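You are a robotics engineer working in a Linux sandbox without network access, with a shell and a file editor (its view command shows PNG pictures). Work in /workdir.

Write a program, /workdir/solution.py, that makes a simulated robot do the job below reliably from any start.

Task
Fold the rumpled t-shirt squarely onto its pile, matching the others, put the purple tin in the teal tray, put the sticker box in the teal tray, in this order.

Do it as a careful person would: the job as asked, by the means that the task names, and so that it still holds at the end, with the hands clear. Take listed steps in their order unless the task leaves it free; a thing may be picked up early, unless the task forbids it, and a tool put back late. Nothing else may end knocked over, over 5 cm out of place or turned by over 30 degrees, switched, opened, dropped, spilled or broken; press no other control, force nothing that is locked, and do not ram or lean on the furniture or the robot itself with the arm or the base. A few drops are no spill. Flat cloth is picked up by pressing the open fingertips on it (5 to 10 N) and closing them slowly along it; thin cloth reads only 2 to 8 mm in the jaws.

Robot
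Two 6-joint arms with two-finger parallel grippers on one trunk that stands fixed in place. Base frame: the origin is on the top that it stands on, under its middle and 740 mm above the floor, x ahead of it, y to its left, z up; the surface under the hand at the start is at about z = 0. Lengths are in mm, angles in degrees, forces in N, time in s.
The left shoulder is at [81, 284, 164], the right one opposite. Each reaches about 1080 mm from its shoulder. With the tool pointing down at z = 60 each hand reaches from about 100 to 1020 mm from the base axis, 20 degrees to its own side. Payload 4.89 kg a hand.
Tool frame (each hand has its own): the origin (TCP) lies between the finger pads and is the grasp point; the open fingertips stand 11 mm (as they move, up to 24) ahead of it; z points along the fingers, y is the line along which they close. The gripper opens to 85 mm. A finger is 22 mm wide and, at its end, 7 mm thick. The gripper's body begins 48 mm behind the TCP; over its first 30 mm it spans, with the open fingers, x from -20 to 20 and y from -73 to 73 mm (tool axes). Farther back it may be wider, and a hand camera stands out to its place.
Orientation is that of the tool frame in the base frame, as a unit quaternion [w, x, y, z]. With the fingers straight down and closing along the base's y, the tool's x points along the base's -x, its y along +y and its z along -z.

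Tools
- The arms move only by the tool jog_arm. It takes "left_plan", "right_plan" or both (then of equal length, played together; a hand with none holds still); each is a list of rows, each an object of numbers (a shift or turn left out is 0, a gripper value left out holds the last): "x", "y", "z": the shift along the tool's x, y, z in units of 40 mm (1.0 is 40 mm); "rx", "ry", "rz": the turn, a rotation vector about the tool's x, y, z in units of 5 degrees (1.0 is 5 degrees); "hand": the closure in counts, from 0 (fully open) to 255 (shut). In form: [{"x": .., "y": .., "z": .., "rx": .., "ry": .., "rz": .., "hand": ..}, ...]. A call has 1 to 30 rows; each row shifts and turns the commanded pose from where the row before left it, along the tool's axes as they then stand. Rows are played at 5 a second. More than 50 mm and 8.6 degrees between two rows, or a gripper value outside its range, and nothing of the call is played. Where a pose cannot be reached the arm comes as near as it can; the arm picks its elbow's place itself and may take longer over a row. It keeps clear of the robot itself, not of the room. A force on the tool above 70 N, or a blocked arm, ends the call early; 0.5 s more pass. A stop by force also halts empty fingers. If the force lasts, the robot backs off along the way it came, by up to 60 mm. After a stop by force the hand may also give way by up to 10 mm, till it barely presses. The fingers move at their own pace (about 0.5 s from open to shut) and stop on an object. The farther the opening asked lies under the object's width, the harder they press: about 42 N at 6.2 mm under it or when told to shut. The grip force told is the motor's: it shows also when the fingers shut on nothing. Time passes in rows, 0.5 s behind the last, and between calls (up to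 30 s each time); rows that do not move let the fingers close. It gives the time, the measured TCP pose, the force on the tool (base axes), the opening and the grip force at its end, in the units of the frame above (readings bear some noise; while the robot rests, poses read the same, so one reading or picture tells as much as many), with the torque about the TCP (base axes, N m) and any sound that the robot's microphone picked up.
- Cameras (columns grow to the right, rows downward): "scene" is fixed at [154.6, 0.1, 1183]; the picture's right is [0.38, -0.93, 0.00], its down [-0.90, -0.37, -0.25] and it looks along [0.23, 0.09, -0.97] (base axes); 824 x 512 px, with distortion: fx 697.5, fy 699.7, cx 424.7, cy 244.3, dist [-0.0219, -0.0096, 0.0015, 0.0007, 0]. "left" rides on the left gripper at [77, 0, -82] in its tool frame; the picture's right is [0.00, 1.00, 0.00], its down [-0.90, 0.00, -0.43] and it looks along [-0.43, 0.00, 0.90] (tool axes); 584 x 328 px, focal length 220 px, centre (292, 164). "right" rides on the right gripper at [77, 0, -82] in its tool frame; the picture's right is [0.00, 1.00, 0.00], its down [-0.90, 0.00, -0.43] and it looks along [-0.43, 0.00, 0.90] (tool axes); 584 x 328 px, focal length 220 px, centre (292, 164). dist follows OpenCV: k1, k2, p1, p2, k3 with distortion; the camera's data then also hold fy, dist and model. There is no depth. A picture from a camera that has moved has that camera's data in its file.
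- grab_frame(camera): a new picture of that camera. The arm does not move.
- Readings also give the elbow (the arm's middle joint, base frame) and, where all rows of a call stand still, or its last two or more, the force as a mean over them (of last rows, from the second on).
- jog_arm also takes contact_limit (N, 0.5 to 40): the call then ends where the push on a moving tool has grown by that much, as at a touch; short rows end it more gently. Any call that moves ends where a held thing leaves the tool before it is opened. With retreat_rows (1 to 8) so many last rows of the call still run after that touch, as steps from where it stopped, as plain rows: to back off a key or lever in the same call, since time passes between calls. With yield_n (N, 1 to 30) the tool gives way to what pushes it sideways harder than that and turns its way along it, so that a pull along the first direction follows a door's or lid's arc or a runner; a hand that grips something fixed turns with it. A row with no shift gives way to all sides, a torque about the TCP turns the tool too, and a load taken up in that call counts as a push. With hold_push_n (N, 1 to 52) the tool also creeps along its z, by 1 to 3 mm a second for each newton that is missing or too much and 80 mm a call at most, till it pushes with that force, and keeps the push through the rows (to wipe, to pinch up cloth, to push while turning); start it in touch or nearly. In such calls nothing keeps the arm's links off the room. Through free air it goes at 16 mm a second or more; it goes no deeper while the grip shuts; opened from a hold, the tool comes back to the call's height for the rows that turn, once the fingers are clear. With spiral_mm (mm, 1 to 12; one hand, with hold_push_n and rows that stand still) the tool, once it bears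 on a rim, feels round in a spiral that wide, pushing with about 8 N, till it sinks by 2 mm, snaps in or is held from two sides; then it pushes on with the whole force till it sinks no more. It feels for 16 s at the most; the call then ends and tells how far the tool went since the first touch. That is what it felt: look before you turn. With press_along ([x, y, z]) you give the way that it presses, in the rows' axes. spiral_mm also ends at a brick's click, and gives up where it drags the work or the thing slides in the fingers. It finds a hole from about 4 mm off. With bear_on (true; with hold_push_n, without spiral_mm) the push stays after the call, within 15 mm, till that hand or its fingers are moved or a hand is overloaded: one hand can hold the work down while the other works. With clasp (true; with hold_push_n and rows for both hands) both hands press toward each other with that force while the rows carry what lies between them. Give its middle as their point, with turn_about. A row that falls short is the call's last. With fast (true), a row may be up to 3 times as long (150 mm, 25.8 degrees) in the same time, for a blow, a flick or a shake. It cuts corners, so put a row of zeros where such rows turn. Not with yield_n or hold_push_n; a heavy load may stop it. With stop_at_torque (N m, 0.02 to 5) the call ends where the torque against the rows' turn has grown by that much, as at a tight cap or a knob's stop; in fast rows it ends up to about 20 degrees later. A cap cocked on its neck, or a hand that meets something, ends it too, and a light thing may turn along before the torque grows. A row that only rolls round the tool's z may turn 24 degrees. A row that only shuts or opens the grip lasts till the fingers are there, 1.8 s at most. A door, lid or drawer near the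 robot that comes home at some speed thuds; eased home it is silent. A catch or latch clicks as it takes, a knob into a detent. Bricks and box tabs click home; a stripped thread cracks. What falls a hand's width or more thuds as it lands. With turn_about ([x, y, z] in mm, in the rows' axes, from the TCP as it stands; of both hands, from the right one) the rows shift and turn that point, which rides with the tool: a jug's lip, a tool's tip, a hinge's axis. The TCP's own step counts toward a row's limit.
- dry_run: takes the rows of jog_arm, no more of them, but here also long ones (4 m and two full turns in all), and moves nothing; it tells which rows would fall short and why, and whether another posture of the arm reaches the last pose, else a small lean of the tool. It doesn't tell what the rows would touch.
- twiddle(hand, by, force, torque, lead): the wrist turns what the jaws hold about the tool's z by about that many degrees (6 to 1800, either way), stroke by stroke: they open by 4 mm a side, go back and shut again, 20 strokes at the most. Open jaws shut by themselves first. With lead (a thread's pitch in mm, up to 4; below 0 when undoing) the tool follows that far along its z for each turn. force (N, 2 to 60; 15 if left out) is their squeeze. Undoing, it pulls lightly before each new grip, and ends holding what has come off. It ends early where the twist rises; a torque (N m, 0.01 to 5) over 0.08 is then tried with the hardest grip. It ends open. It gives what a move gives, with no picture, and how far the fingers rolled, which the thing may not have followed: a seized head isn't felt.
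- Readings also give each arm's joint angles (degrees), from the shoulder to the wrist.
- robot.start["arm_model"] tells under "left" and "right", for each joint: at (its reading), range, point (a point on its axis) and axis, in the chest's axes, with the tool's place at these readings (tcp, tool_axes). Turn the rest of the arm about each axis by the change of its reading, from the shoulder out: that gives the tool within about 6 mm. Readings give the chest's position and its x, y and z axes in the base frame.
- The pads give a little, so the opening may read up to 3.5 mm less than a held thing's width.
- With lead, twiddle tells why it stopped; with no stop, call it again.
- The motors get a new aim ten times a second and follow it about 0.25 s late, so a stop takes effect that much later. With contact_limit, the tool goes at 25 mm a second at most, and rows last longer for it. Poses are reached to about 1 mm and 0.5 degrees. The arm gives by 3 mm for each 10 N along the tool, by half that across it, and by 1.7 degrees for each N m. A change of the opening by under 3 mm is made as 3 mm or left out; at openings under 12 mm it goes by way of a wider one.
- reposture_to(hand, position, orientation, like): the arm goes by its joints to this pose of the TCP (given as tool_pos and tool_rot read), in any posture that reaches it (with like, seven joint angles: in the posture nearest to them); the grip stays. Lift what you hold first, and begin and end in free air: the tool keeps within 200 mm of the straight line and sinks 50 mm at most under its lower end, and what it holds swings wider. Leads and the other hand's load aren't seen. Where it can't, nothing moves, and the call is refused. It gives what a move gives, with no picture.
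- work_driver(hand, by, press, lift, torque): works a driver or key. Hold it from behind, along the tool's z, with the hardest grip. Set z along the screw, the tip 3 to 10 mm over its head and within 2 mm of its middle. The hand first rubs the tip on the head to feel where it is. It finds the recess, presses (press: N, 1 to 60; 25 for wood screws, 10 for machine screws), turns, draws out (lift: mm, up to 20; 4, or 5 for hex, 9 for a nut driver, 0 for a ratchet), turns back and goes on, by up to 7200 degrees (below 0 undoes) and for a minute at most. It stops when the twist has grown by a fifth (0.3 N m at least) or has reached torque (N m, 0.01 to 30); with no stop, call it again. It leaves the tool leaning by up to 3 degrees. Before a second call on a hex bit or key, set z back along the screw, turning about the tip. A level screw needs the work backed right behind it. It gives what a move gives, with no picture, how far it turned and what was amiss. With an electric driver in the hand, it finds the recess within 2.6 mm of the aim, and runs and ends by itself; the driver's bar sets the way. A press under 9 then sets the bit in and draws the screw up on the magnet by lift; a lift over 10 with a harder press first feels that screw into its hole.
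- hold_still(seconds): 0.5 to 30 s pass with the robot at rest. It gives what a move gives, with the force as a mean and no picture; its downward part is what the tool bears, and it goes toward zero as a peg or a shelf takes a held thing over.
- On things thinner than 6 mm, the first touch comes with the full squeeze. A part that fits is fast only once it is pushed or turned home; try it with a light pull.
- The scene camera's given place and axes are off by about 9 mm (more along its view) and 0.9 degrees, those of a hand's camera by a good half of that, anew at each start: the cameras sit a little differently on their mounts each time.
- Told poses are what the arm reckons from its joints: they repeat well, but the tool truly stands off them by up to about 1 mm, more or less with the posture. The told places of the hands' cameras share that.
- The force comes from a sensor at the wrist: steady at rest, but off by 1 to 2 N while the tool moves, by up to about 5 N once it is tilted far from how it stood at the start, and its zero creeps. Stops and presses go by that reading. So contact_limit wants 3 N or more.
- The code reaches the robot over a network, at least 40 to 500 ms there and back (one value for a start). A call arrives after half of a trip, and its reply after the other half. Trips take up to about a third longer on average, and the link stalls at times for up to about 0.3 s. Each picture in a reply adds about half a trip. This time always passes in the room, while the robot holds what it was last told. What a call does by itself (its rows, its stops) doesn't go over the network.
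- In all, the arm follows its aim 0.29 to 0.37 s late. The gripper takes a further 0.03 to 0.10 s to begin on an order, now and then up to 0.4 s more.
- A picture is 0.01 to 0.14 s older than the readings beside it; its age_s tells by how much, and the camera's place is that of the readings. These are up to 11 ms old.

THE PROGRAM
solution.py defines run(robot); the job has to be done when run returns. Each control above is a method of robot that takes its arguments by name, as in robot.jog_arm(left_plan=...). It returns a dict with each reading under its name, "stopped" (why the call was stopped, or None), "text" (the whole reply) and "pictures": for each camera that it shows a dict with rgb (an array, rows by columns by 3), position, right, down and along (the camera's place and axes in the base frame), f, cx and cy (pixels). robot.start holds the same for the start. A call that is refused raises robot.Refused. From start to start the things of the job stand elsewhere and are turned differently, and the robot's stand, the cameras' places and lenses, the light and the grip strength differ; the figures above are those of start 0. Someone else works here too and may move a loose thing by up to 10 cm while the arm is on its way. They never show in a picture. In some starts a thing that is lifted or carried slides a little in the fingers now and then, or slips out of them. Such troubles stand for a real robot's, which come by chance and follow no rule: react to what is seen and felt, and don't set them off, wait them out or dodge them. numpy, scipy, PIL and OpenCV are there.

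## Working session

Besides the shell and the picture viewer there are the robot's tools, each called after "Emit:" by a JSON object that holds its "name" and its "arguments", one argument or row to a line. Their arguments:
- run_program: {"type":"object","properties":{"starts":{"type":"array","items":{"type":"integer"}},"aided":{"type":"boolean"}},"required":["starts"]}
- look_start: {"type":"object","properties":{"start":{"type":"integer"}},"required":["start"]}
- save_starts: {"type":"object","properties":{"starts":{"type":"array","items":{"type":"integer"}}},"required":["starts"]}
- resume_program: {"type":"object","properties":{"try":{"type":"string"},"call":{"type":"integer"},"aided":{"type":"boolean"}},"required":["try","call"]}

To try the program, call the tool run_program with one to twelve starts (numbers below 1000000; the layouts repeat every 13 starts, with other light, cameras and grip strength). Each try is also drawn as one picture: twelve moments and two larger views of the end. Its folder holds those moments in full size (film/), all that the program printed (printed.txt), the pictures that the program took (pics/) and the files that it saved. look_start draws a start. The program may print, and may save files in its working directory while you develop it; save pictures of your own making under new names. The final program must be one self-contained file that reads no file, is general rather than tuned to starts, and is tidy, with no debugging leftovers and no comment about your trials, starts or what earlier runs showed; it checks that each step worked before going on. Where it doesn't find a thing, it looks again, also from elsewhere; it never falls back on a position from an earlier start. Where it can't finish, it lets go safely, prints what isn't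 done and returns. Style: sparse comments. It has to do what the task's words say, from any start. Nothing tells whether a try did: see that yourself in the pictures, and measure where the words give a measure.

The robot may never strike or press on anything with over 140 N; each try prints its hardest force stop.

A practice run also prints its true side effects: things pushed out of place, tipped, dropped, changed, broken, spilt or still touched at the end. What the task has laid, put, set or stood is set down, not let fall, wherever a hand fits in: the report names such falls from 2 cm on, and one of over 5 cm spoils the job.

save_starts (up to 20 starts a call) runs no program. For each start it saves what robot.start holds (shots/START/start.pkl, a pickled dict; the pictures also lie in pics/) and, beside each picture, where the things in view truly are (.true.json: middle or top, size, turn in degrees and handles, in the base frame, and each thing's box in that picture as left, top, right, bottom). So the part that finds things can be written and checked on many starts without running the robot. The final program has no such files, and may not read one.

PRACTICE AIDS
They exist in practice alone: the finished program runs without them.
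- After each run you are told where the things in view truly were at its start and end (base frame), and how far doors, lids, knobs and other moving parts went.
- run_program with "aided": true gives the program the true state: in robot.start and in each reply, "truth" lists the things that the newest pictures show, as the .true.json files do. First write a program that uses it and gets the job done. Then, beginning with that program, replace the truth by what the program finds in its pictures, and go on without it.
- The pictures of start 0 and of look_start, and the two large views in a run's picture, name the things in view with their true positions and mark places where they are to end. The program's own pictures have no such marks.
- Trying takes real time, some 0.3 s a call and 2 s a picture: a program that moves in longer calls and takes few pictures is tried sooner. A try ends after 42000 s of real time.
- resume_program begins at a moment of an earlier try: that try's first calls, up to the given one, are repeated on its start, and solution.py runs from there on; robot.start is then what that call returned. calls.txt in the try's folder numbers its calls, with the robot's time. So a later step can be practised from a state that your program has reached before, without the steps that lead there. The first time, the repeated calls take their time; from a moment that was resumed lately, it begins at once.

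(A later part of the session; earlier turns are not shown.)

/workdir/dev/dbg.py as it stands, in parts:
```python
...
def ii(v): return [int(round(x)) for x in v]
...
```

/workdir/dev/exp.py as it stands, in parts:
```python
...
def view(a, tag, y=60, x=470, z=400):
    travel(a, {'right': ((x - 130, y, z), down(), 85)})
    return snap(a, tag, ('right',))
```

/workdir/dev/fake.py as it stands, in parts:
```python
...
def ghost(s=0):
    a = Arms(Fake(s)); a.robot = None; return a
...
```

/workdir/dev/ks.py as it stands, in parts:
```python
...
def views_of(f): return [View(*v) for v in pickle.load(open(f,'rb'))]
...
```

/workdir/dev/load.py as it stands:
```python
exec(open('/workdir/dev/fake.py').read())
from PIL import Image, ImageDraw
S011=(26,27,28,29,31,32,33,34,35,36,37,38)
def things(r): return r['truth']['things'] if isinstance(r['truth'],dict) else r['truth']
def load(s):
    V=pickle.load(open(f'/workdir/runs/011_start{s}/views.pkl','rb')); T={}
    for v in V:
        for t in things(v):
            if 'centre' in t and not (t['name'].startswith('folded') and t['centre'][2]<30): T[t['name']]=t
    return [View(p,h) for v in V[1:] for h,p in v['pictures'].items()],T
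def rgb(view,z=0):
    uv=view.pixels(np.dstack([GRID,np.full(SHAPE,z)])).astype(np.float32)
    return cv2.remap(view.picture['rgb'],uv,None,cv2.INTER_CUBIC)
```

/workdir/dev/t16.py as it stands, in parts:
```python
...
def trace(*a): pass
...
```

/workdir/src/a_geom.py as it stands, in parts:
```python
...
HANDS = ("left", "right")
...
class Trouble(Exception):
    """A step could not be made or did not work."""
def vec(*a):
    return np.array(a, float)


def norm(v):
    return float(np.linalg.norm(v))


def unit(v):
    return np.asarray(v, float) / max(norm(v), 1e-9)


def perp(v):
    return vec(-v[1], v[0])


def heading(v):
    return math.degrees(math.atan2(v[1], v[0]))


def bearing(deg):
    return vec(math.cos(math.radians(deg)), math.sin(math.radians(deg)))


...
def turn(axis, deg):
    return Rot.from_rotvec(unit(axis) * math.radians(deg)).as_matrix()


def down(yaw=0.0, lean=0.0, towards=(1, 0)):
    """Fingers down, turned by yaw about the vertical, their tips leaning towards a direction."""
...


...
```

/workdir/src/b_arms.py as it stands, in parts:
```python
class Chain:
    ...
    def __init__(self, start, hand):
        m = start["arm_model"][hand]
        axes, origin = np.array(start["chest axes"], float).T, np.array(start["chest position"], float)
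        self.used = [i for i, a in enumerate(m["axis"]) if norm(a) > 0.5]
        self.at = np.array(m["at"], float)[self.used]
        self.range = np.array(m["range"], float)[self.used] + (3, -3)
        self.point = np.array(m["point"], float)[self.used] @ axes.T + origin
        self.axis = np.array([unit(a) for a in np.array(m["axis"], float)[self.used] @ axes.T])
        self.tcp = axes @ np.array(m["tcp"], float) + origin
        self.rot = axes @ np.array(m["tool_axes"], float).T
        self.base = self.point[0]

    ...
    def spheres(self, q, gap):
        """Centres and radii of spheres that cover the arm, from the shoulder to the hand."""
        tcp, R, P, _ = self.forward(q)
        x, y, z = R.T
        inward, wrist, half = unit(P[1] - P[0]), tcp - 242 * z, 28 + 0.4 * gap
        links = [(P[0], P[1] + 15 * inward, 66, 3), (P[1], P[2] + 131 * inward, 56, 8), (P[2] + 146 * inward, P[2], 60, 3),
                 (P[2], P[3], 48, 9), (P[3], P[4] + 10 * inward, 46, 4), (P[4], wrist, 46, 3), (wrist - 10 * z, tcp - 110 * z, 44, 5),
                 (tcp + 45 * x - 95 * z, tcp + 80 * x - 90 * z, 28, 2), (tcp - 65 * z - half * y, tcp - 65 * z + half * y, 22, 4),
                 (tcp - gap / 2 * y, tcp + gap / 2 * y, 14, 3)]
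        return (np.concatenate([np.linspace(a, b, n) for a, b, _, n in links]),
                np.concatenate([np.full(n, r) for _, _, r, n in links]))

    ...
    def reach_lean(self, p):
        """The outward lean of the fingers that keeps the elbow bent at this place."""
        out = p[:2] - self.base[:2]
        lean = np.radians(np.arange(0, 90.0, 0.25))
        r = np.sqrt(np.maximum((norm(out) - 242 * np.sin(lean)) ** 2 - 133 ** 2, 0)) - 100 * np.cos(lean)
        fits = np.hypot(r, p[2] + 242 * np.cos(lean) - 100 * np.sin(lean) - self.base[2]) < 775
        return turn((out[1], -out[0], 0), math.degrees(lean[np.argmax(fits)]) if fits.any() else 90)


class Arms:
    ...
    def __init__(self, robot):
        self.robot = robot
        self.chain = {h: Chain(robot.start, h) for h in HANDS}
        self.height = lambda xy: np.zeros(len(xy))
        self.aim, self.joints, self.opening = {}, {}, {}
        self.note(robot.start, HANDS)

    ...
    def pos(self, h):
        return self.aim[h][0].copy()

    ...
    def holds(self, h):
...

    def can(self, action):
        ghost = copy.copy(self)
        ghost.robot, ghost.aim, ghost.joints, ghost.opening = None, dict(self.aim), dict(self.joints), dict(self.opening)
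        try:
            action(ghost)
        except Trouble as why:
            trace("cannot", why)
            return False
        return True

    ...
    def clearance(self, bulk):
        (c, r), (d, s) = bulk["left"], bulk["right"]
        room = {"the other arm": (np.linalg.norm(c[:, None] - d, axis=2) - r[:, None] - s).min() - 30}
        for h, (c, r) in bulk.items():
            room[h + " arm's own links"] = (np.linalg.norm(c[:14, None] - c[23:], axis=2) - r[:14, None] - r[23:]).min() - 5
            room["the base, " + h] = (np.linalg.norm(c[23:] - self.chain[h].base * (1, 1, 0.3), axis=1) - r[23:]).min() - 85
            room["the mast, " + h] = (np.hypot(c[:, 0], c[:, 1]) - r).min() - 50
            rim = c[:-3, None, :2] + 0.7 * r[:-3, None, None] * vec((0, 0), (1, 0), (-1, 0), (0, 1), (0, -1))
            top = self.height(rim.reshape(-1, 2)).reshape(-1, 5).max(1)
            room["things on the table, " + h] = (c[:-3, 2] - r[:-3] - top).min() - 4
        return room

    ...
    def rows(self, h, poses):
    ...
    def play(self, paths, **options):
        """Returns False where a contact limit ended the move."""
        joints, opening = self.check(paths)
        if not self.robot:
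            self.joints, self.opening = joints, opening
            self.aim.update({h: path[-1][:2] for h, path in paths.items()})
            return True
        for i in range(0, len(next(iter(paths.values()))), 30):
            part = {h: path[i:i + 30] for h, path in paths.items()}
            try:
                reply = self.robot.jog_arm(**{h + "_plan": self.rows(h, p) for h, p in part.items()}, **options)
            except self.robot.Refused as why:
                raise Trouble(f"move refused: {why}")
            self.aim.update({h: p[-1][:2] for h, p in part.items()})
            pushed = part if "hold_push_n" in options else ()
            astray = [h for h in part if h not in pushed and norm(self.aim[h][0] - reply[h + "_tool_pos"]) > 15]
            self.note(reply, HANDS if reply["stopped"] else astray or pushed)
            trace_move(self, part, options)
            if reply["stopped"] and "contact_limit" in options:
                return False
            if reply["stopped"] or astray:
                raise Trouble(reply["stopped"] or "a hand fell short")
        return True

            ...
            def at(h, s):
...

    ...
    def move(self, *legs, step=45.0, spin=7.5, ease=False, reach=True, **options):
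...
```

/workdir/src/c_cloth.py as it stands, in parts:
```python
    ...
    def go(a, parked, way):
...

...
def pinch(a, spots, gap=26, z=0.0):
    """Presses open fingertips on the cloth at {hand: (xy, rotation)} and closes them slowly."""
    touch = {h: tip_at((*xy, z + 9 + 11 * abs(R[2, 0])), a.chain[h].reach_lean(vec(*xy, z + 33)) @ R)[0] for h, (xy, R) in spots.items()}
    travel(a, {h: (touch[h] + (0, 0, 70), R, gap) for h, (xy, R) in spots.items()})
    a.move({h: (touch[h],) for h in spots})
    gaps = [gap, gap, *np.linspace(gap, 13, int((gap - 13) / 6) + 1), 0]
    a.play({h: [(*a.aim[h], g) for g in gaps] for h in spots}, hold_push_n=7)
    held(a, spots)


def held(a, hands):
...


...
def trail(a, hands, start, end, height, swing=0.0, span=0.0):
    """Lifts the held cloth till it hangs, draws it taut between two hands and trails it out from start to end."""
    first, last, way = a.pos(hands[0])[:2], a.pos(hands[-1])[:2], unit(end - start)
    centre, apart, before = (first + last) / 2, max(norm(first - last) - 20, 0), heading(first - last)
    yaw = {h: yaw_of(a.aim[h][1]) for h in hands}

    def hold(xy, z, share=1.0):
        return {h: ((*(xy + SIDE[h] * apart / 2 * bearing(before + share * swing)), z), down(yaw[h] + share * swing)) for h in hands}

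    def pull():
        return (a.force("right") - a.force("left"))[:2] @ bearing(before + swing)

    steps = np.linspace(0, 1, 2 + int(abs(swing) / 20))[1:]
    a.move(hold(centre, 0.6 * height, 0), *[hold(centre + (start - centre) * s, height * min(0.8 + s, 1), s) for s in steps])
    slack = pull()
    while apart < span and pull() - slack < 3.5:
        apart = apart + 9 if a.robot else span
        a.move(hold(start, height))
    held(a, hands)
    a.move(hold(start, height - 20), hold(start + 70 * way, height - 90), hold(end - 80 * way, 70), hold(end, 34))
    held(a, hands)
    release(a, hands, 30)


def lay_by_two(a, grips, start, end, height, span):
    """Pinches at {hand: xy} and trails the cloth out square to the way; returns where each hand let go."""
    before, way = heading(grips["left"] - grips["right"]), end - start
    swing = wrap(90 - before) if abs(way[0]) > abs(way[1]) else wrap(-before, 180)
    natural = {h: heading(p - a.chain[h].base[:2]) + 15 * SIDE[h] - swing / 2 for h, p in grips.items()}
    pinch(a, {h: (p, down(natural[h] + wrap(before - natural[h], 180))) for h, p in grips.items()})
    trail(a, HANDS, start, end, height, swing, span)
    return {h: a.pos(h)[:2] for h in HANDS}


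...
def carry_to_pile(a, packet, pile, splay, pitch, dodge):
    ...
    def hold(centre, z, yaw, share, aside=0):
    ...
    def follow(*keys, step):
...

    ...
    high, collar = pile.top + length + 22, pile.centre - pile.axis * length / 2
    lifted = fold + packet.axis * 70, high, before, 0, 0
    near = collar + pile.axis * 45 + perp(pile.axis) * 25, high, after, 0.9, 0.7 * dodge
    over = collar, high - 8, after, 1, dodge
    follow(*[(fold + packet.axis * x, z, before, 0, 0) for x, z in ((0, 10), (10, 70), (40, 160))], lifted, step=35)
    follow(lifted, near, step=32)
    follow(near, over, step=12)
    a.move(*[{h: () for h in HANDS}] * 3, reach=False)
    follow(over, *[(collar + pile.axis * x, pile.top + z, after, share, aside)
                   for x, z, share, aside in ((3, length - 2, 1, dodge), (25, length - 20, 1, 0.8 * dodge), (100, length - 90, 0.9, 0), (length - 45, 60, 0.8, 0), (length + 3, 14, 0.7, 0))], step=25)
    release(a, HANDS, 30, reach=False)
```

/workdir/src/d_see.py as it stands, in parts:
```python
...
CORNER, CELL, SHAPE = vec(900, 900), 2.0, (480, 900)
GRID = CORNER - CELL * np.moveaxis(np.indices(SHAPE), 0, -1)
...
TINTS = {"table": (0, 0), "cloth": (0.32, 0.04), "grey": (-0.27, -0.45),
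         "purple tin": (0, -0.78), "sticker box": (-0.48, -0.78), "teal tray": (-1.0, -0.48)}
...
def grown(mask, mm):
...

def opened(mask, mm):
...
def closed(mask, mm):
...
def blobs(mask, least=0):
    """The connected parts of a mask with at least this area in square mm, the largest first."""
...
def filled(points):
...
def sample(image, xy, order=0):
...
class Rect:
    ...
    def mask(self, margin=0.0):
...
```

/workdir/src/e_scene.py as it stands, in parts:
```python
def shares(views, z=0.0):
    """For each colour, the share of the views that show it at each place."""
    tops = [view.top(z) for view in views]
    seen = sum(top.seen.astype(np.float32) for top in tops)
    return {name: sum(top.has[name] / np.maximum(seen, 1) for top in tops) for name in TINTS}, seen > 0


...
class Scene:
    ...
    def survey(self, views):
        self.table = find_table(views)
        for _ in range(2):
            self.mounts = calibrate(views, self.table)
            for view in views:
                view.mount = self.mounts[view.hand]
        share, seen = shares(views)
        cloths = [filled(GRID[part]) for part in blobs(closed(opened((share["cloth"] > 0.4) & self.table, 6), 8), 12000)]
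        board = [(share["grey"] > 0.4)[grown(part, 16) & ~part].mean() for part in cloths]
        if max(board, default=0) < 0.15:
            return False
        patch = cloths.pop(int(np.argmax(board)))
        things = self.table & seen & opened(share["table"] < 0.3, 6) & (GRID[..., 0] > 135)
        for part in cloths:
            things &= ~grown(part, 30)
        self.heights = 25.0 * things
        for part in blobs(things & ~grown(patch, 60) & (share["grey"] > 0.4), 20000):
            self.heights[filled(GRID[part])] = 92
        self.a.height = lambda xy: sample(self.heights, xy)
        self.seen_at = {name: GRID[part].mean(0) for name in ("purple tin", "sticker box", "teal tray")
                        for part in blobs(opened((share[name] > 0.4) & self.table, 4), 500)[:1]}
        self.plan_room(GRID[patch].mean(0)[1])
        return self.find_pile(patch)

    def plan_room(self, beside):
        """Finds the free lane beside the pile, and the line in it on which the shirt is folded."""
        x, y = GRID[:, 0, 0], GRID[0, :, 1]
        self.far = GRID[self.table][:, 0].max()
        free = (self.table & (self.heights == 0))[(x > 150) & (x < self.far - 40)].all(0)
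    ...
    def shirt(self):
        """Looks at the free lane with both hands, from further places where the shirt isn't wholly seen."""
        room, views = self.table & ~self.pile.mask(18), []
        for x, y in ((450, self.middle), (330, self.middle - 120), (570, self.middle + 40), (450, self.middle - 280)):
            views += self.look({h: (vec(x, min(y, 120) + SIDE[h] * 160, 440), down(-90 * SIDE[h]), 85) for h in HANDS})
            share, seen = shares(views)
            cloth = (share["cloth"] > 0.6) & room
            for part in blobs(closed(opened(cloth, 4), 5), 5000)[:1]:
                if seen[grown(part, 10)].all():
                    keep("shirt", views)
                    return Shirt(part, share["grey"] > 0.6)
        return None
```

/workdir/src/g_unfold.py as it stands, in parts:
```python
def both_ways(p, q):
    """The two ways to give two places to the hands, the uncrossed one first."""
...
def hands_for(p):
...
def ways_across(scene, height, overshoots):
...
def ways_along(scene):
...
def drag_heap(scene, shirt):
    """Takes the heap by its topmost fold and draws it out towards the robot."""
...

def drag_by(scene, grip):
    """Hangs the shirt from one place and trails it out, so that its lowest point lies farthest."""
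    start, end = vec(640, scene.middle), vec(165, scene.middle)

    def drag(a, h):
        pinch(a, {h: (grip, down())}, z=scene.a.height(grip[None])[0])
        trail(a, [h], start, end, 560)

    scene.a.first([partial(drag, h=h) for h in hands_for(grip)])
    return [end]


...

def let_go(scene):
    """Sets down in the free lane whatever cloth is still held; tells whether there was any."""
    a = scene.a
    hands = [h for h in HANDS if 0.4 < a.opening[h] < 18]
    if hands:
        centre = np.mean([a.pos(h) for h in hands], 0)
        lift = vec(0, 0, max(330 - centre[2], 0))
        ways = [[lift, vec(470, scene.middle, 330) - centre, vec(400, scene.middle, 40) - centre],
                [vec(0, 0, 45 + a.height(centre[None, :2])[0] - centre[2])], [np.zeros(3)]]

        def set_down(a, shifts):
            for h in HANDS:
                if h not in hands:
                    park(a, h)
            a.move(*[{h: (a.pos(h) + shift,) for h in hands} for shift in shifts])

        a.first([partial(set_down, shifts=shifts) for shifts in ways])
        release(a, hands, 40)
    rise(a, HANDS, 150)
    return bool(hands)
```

View /workdir/pics/v.png

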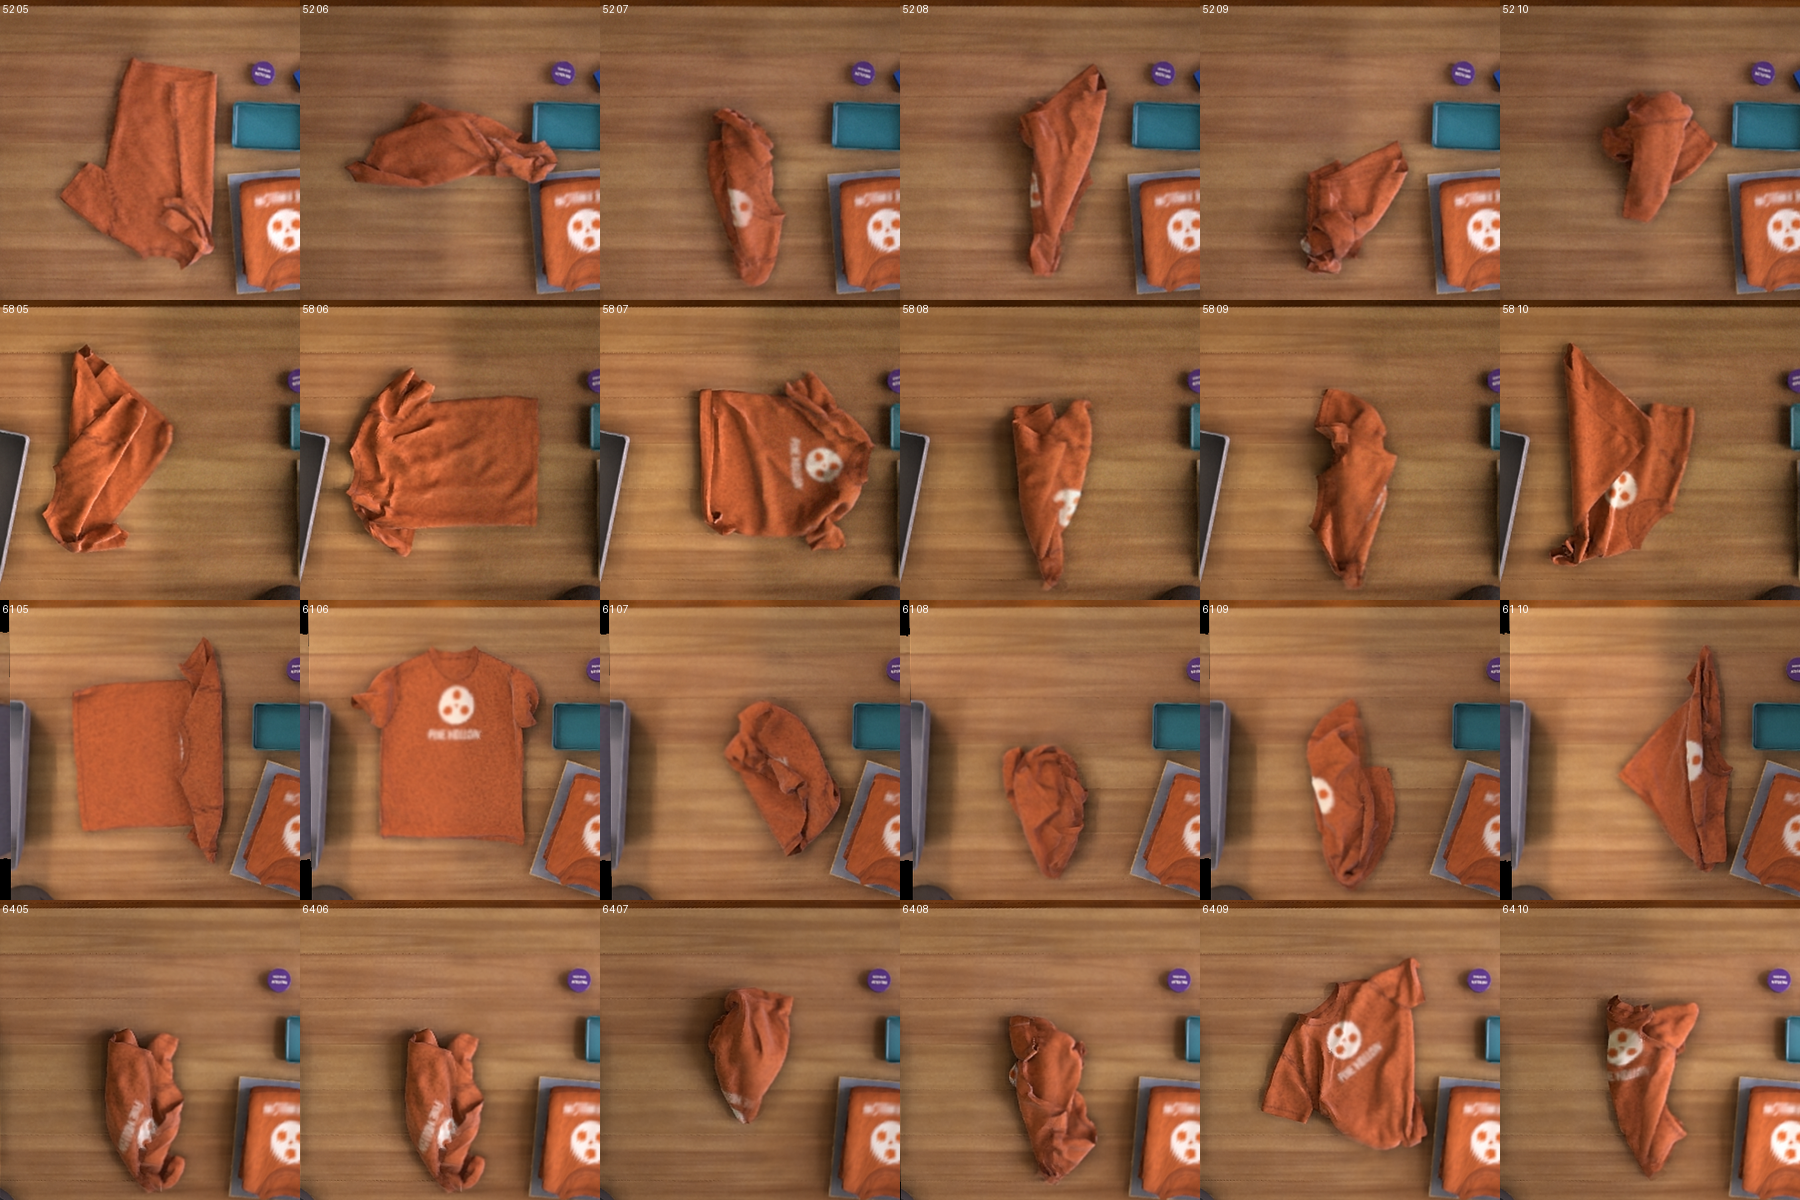

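```bash
cd /workdir; cp -r src /tmp/src_016; python3 - <<'EOF'
import re
def sub(f, a, b):
    s=open(f).read(); assert s.count(a)==1, (f,a,s.count(a)); open(f,'w').write(s.replace(a,b))
f='src/b_arms.py'
sub(f,"""        self.range = np.array(m["range"], float)[self.used] + (3, -3)
""","""        self.range = np.array(m["range"], float)[self.used] + (3, -3)
        self.range[2] = np.clip(self.range[2], -157.5, 157.5)  # beyond this the forearm meets the upper arm
""")
sub(f,"(tcp - gap / 2 * y, tcp + gap / 2 * y, 14, 3)]","(tcp + 10 * z - gap / 2 * y, tcp + 10 * z + gap / 2 * y, 14, 3)]")
sub(f,'''        """The outward lean of the fingers that keeps the elbow bent at this place."""
        out = p[:2] - self.base[:2]
        lean = np.radians(np.arange(0, 90.0, 0.25))
''','''        """The least lean of the fingers, outwards or inwards, that keeps the elbow within its range at this place."""
        out = p[:2] - self.base[:2]
        lean = np.radians(np.arange(-20, 90.0, 0.25))
''')
sub(f,"""        fits = np.hypot(r, p[2] + 242 * np.cos(lean) - 100 * np.sin(lean) - self.base[2]) < 775
        return turn((out[1], -out[0], 0), math.degrees(lean[np.argmax(fits)]) if fits.any() else 90)
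""","""        span = np.hypot(r, p[2] + 242 * np.cos(lean) - 100 * np.sin(lean) - self.base[2])
        cost = np.abs(lean) + np.abs(span - np.clip(span, 175, 775))
        return turn((out[1], -out[0], 0), math.degrees(lean[np.argmin(cost)]))
""")
sub(f,"""        ghost.robot, ghost.aim, ghost.joints, ghost.opening = None, dict(self.aim), dict(self.joints), dict(self.opening)
""","""        ghost.robot, ghost.track = None, []
        ghost.aim, ghost.joints, ghost.opening = dict(self.aim), dict(self.joints), dict(self.opening)
""")
sub(f,"""            return False
        return True

    def first(""","""            return False
        return not self.robot or self.robot_can(ghost.track)

    def robot_can(self, track):
        \"\"\"Asks the robot about the last pose of each rehearsed move and about some on the way.\"\"\"
        poses = sum(track, [])
        ends = set(np.cumsum([len(move) for move in track][:25]) - 1)
        picks = sorted(ends | set(np.linspace(0, len(poses) - 1, 30 - len(ends)).astype(int)))
        try:
            reply = self.robot.dry_run(**{h + "_plan": self.rows(h, [poses[i][h] for i in picks]) for h in HANDS})
        except self.robot.Refused as why:
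            trace("dry refused", why)
            return True
        if "would fall short" in reply["text"]:
            trace("VETO", reply["text"][:300], [[ii(poses[i][h][0]) for h in HANDS] for i in picks])
        return "would fall short" not in reply["text"]

    def first(""")
sub(f,"""(np.hypot(c[:, 0], c[:, 1]) - r).min() - 50
            rim = c[:-3, None, :2] + 0.7 * r[:-3, None, None] * vec((0, 0), (1, 0), (-1, 0), (0, 1), (0, -1))
            top = self.height(rim.reshape(-1, 2)).reshape(-1, 5).max(1)
            room["things on the table, " + h] = (c[:-3, 2] - r[:-3] - top).min() - 4
""","""(np.hypot(c[:, 0], c[:, 1]) - r).min() - 32
            rim = c[:, None, :2] + 0.7 * r[:, None, None] * vec((0, 0), (1, 0), (-1, 0), (0, 1), (0, -1))
            top = self.height(rim.reshape(-1, 2)).reshape(-1, 5).max(1)
            above = c[:, 2] - r - top
            room["things on the table, " + h] = above[:-3].min() - 4
            room["things at the fingers, " + h] = np.where(top[-3:] > 0, above[-3:], 50).min()
""")
sub(f,"""            self.joints, self.opening = joints, opening
""","""            self.joints, self.opening = joints, opening
            self.track.append([{h: (*self.aim[h], None) for h in HANDS} | dict(zip(paths, row)) for row in zip(*paths.values())])
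""")
sub(f,"self.aim, self.joints, self.opening = {}, {}, {}","self.aim, self.joints, self.opening, self.track = {}, {}, {}, []")

f='src/c_cloth.py'
sub(f,"""    a.move({h: (touch[h],) for h in spots})
    gaps = [gap, gap, *np.linspace(gap, 13, int((gap - 13) / 6) + 1), 0]
    a.play({h: [(*a.aim[h], g) for g in gaps] for h in spots}, hold_push_n=7)
    held(a, spots)
""","""    gaps, hands = [gap, gap, *np.linspace(gap, 13, int((gap - 13) / 6) + 1), 0], list(spots)
    for push in (7, 9):
        a.move({h: (touch[h], None, gap) for h in hands})
        a.play({h: [(*a.aim[h], g) for g in gaps] for h in hands}, hold_push_n=push)
        hands = [h for h in hands if not a.holds(h)]
        if not hands:
            return
        a.move({h: (touch[h] + (0, 0, 15),) for h in hands})
    held(a, spots)
""")
sub(f,"""    def pull():
        return""","""    def pull():
        a.move(hold(start, height), {}, {})
        return""")
sub(f,"""    slack = pull()
    while apart < span and pull() - slack < 3.5:
        apart = apart + 9 if a.robot else span
        a.move(hold(start, height))
""","""    slack = pull()
    while apart < span:
        apart = min(apart + 14, span) if a.robot else span
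        if pull() - slack > 4.5:
            break
""")
sub(f,"def lay_by_two(a, grips, start, end, height, span):","def lay_by_two(a, grips, start, end, height, span, gap=26):")
sub(f,"for h, p in grips.items()})\n    trail","for h, p in grips.items()}, gap)\n    trail")
sub(f,"""    follow(over, *[(collar + pile.axis * x, pile.top + z, after, share, aside)
                   for x, z, share, aside in ((3, length - 2, 1, dodge), (25, length - 20, 1, 0.8 * dodge), (100, length - 90, 0.9, 0), (length - 45, 60, 0.8, 0), (length + 3, 14, 0.7, 0))], step=25)
""","""    laying = (0, length - 8, 1, 1), (18, length - 28, 1, 0.8), (95, length - 100, 0.9, 0), (length - 60, 55, 0.8, 0), (length - 15, 14, 0.7, 0)
    follow(over, *[(collar + pile.axis * x, pile.top + z, after, share, aside * dodge) for x, z, share, aside in laying], step=25)
""")
EOF
cat > src/f_shirt.py <<'EOF'
class Shirt:
    """The shirt's outline on the table, with how pale and how creased it looks at each place."""

    def __init__(self, cloth, white, tops):
        self.mask = blobs(ndi.binary_fill_holes(closed(cloth | opened(white & filled(GRID[cloth]), 4), 4)))[0]
        self.points = GRID[self.mask]
        self.centre, self.area = self.points.mean(0), len(self.points) * CELL ** 2
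        line = max(cv2.findContours(self.mask.astype(np.uint8), cv2.RETR_EXTERNAL, cv2.CHAIN_APPROX_NONE)[0], key=len)
        self.outline = CORNER - CELL * line[:, 0, ::-1]
        self.corners = CORNER - CELL * cv2.approxPolyDP(cv2.convexHull(line), 2.0, True)[:, 0, ::-1]
        red = mean_of(tops, lambda top: ndi.gaussian_filter(top.tint[..., 0], 1))
        self.pale = np.median(red[self.mask]) - red > 0.12
        self.creased = mean_of(tops, lambda top: np.abs(ndi.gaussian_filter(top.light, 1.5) - ndi.gaussian_filter(top.light, 6))) > 0.07

    def covers(self, origin, u, v, us, vs):
        points = origin + np.array(list(itertools.product(us, vs))) @ np.array([u, v])
        return sample(self.mask.astype(np.uint8), points).mean()

    def around(self, place, radius):
        return self.points[np.linalg.norm(self.points - place, axis=1) < radius]

    def tip(self, way, among=None):
        points = self.outline if among is None else among
        reach = points @ unit(way)
        return points[reach > reach.max() - 1.5].mean(0)

    def farthest(self, place):
        return self.tip(self.outline[np.argmax(np.linalg.norm(self.outline - place, axis=1))] - place)

    def inside(self, tip, depth=19):
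        """A place to pinch, a little way in from a point of the outline."""
        return tip + depth * unit(self.around(tip, depth + 26).mean(0) - tip)

    def end_near(self, place):
        """The shirt's end next to where a hand let go of it."""
        nearest = self.outline[np.argmin(np.linalg.norm(self.outline - place, axis=1))]
        return self.tip(place - self.centre, self.around(nearest, 45))

    def away_from(self, ends):
        """The direction from the line between two places towards the shirt's middle."""
        across = perp(unit(ends[1] - ends[0]))
        return across if (self.centre - ends[0]) @ across > 0 else -across

    def sleeves(self, hem):
        axis = self.away_from(hem)
        depth = (self.outline - hem[0]) @ axis
        return [self.tip(side * perp(axis), self.outline[depth > 0.55 * depth.max()]) for side in (1, -1)]

    def hem(self):
        """The two ends of a straight edge about as long as the hem, with square corners; the body lies to the right of their line."""
        best, found = 1.76, None
        for p, q in itertools.permutations(self.corners, 2):
            size, u = norm(q - p), unit(q - p)
            v = -perp(u)
            if 245 < size < 345 and (self.centre - p) @ v > 0:
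                along, deep = np.linspace(20, size - 20, 15), np.linspace(25, 190, 9)
                free = 1 - max(self.covers(p, u, v, along, (-24,)), *(self.covers(p, u, v, (x,), deep) for x in (-32, size + 32)))
                score = min(self.covers(p, u, v, half, deep) for half in (along[:3], along, along[-3:])) + free - abs(size - 318) / 1000
                if score > best:
                    best, found = score, (self.tip(-u - v, self.around(p, 45)), self.tip(u - v, self.around(q, 45)))
        return found

    def face_up(self, hem):
        chest = Rect((hem[0] + hem[1]) / 2 + 225 * self.away_from(hem), self.away_from(hem), 76, 150)
        return (self.pale & chest.mask() & grown(self.mask, -6)).sum() * CELL ** 2 > 120

    def spread(self, hem, slack):
        """The body's frame, from the middle of the hem to that of the neck, where the shirt lies flat."""
        foot, axis = (hem[0] + hem[1]) / 2, self.away_from(hem)
        body = Rect(foot, axis, 0, norm(hem[1] - hem[0]))
        local = body.local(self.points)
        body.length = local[np.abs(local[:, 1]) < 100, 0].max()
        top = local[(local[:, 0] > body.length - 24) & (np.abs(local[:, 1]) < 130), 1]
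        neck = (top.max() + top.min()) / 2
        body.axis = unit(body.at(body.length, neck) - foot)
        full = self.covers(foot, body.axis, perp(body.axis), np.linspace(15, body.length - 60, 30), np.linspace(-140, 140, 20))
        sleeves = min(local[:, 1].max(), -local[:, 1].min())
        creased = self.creased[Rect(body.at(150, 0), body.axis, 265, 250).mask()].mean()
        trace("spread", ii(foot), round(heading(body.axis), 1), "L", round(body.length), "W", round(body.width), "neck", round(neck), "full", round(full, 3), "sleeves", round(sleeves), "creased", round(creased, 3), "slack", slack)
        whole = body.length > 415 - 12 * slack and body.width > 302 - 8 * slack and full > 0.975 and sleeves > 172 - 8 * slack
        return body if whole and abs(neck) < 25 and creased < 0.1 + 0.12 * slack else None
EOF
python3 - <<'EOF'
def sub(f, a, b):
    s=open(f).read(); assert s.count(a)==1, (f,a,s.count(a)); open(f,'w').write(s.replace(a,b))
f='/workdir/src/e_scene.py'
sub(f,'''def shares(views, z=0.0):
    """For each colour, the share of the views that show it at each place."""
    tops = [view.top(z) for view in views]
    seen = sum(top.seen.astype(np.float32) for top in tops)
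    return {name: sum(top.has[name] / np.maximum(seen, 1) for top in tops) for name in TINTS}, seen > 0
''','''def mean_of(tops, layer):
    return sum(layer(top) * top.seen for top in tops) / np.maximum(sum(top.seen.astype(np.float32) for top in tops), 1)


def shares(views, z=0.0):
    """For each colour, the share of the views that show it at each place; and where any view sees."""
    tops = [view.top(z) for view in views]
    return {name: mean_of(tops, lambda top: top.has[name]) for name in TINTS}, np.any([top.seen for top in tops], 0)
''')
sub(f,"return Shirt(part, share[\"grey\"] > 0.6)","return Shirt(part, share[\"grey\"] > 0.6, [view.top(3) for view in views])")
f='/workdir/src/g_unfold.py'
s=open(f).read()
a=s.index('def drag_by('); b=s.index('def let_go(')
s=s[:a]+'''def drag_by(scene, grips):
    """Hangs the shirt from one place and trails it out, so that its lowest point lies farthest."""
    start, end = vec(scene.far - 70, scene.middle), vec(195, scene.middle)

    def drag(a, h, grip):
        pinch(a, {h: (grip, down())}, z=a.height(grip[None])[0])
        trail(a, [h], start, end, 560)

    scene.a.first([partial(drag, h=h, grip=grip) for grip in grips for h in hands_for(grip)])
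    return [end]


def drag_by_tip(scene, shirt, tip):
    return drag_by(scene, [shirt.inside(tip, depth) for depth in (19, 45, 70)])


def drag_off_pile(scene):
    return drag_by(scene, [scene.pile.at(x, y) for x, y in ((75, 55), (30, 30))])


def lay_pair(scene, shirt, tips):
    """Stretches the shirt between two of its tips and lays it out; returns where these now lie."""
    ways = [(*way, 400, 480) for way in ways_across(scene, 400, (170, 110))] + [(*way, 490, 340) for way in ways_along(scene)]
    return scene.a.first([partial(lay_by_two, grips=grips, start=start, end=end, height=height, span=span)
                          for depth in (19, 45) for start, end, height, span in ways
                          for grips in both_ways(*(shirt.inside(tip, depth) for tip in tips))])


def lay_by_hem(scene, shirt, hem):
    """Lays the shirt face down with its hem towards the robot, or else sideways for a change of hands."""
    u = unit(hem[1] - hem[0])
    p, q = hem[0] + 18 * (u - perp(u)), hem[1] - 18 * (u + perp(u))
    grips = dict(left=p, right=q) if shirt.face_up(hem) else dict(left=q, right=p)
    ways = [(grips, (vec(scene.far, scene.middle + aside), vec(250, scene.middle + aside))) for aside in (0, -15, 15)]
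    ways += [(grips, way) for way in ways_across(scene, 480, (110, 50)) for grips in both_ways(p, q)]
    return scene.a.first([partial(lay_by_two, grips=grips, start=way[0], end=way[1], height=500, span=302, gap=32) for grips, way in ways])


def next_pair(shirt, ends):
    """The tip that trailed farthest behind the hands, with the more pointed of the ends that they held."""
    way = shirt.away_from(ends)
    tip, end = shirt.tip(way), min(map(shirt.end_near, ends), key=lambda end: len(shirt.around(end, 60)))
    return [tip, end] if (tip - ends[0]) @ way > 130 else None


def unfold(scene, stage):
    """Works the shirt into lying flat and face down; returns it with the frame of its body."""
    ends, pairs, hems, near_misses, stuck = [], 0, 0, 0, 0
    for attempt in range(ATTEMPTS):
        try:
            shirt = scene.shirt()
            hem = shirt and stuck < 2 and stage != "folded" and shirt.hem()
            trace("STAGE", attempt, stage, "area", shirt and shirt.area, "hem", hem and [ii(p) for p in hem], "up", hem and shirt.face_up(hem))
            if hem and not shirt.face_up(hem) and shirt.away_from(hem)[0] > 0.97 and norm((hem[0] + hem[1]) / 2 - (240, scene.middle)) < 45:
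                body = shirt.spread(hem, min(near_misses / 3, 1))
                if body:
                    return shirt, body
                near_misses += 1
            pair = shirt and stage == "laid" and pairs < 4 and next_pair(shirt, ends)
            if not shirt:
                stage, ends = "drawn", drag_off_pile(scene)
            elif hem and hems < 4 and (stage != "hemmed" or norm(hem[1] - hem[0]) > 285):
                stage, ends, hems = "hemmed", lay_by_hem(scene, shirt, hem), hems + 1
            elif stage == "hemmed":
                stage, ends, hems = "laid", lay_pair(scene, shirt, shirt.sleeves(ends)), 0
            elif pair:
                stage, ends, pairs = "laid", lay_pair(scene, shirt, pair), pairs + 1
            elif stage == "hung":
                stage, ends, pairs = "laid", lay_pair(scene, shirt, [shirt.end_near(ends[0]), shirt.farthest(ends[0])]), 0
            elif stage == "drawn":
                stage, ends, hems = "hung", drag_by_tip(scene, shirt, shirt.farthest(ends[0])), 0
            elif stage == "heap" and shirt.area < 33000 and not stuck:
                stage, ends = "drawn", drag_heap(scene, shirt)
            else:
                stage, ends = "drawn", drag_by_tip(scene, shirt, shirt.tip(bearing(137 * attempt)))
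            stuck = 0
        except Trouble as why:
            trace("TROUBLE", why)
            stuck += 1
            if let_go(scene) or stuck > 1:
                stage = "heap"
            if stuck > 5:
                raise
    raise Trouble("the shirt would not lie flat")


'''+s[b:]
open(f,'w').write(s)
sub('/workdir/src/c_cloth.py','returns where each hand let go.','returns where the hands let go.')
sub('/workdir/src/c_cloth.py','return {h: a.pos(h)[:2] for h in HANDS}','return [a.pos(h)[:2] for h in HANDS]')
EOF
cat > dev/t17.py <<'EOF'
exec(open('/workdir/dev/ks.py').read().split("if __name__")[0])
def shirt_of(d,k):
    V=views_of(f'{d}/k{k:02d}_shirt.pkl'); sc=pickle.load(open(f'{d}/scene.pkl','rb'))
    share,seen=shares(V); part=blobs(closed(opened((share['cloth']>0.6)&sc['table']&~Rect(**sc['pile']).mask(18),4),5),5000)[0]
    return Shirt(part,share['grey']>0.6,[v.top(3) for v in V])
if __name__=='__main__':
  for s in (52,53,55,58,59,61,62,64):
    for k in range(3,11):
        d=f'/workdir/runs/016_start{s}'
        if not glob.glob(f'{d}/k{k:02d}_shirt.pkl'): continue
        sh=shirt_of(d,k); hem=sh.hem()
        if hem:
            print(s,k,[ii(p) for p in hem],sh.face_up(hem),[ii(p) for p in sh.sleeves(hem)]); sh.spread(hem,0)
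EOF
python3 dev/t17.py
```

```text
53 5 [[248, 220], [556, 235]] False [[662, -78], [192, -78]]
spread [402, 228] -87.2 L 327 W 308 neck 0 full 1.0 sleeves 224 creased 0.139 slack 0
53 6 [[223, -122], [233, 200]] False [[562, 218], [534, -160]]
spread [228, 39] -0.6 L 432 W 322 neck 9 full 0.983 sleeves 189 creased 0.023 slack 0
55 5 [[272, 236], [578, 249]] False [[670, -40], [176, -46]]
spread [425, 243] -87.7 L 311 W 306 neck 0 full 1.0 sleeves 233 creased 0.212 slack 0
55 6 [[234, -64], [250, 240]] False [[504, 270], [490, -102]]
spread [242, 88] -3.8 L 417 W 305 neck -7 full 1.0 sleeves 177 creased 0.009 slack 0
58 6 [[542, -310], [270, -306]] False [[200, -14], [608, -29]]
spread [406, -308] 92.3 L 416 W 272 neck 23 full 0.962 sleeves 198 creased 0.229 slack 0
59 5 [[558, -236], [256, -230]] True [[188, 72], [664, 79]]
spread [407, -233] 88.9 L 329 W 302 neck 0 full 1.0 sleeves 225 creased 0.172 slack 0
59 6 [[236, -246], [248, 56]] False [[546, 138], [520, -304]]
spread [242, -95] -1.6 L 408 W 303 neck 4 full 0.995 sleeves 198 creased 0.244 slack 0
61 5 [[258, 289], [556, 311]] True [[676, 24], [184, 6]]
spread [407, 300] -85.7 L 324 W 299 neck 0 full 1.0 sleeves 244 creased 0.027 slack 0
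61 6 [[223, -16], [247, 294]] True [[538, 360], [542, -52]]
spread [235, 139] -3.0 L 424 W 311 neck 10 full 1.0 sleeves 168 creased 0.106 slack 0
62 10 [[250, 199], [553, 197]] False [[636, -110], [186, -100]]
spread [402, 198] -90.1 L 320 W 303 neck 1 full 1.0 sleeves 214 creased 0.173 slack 0
```

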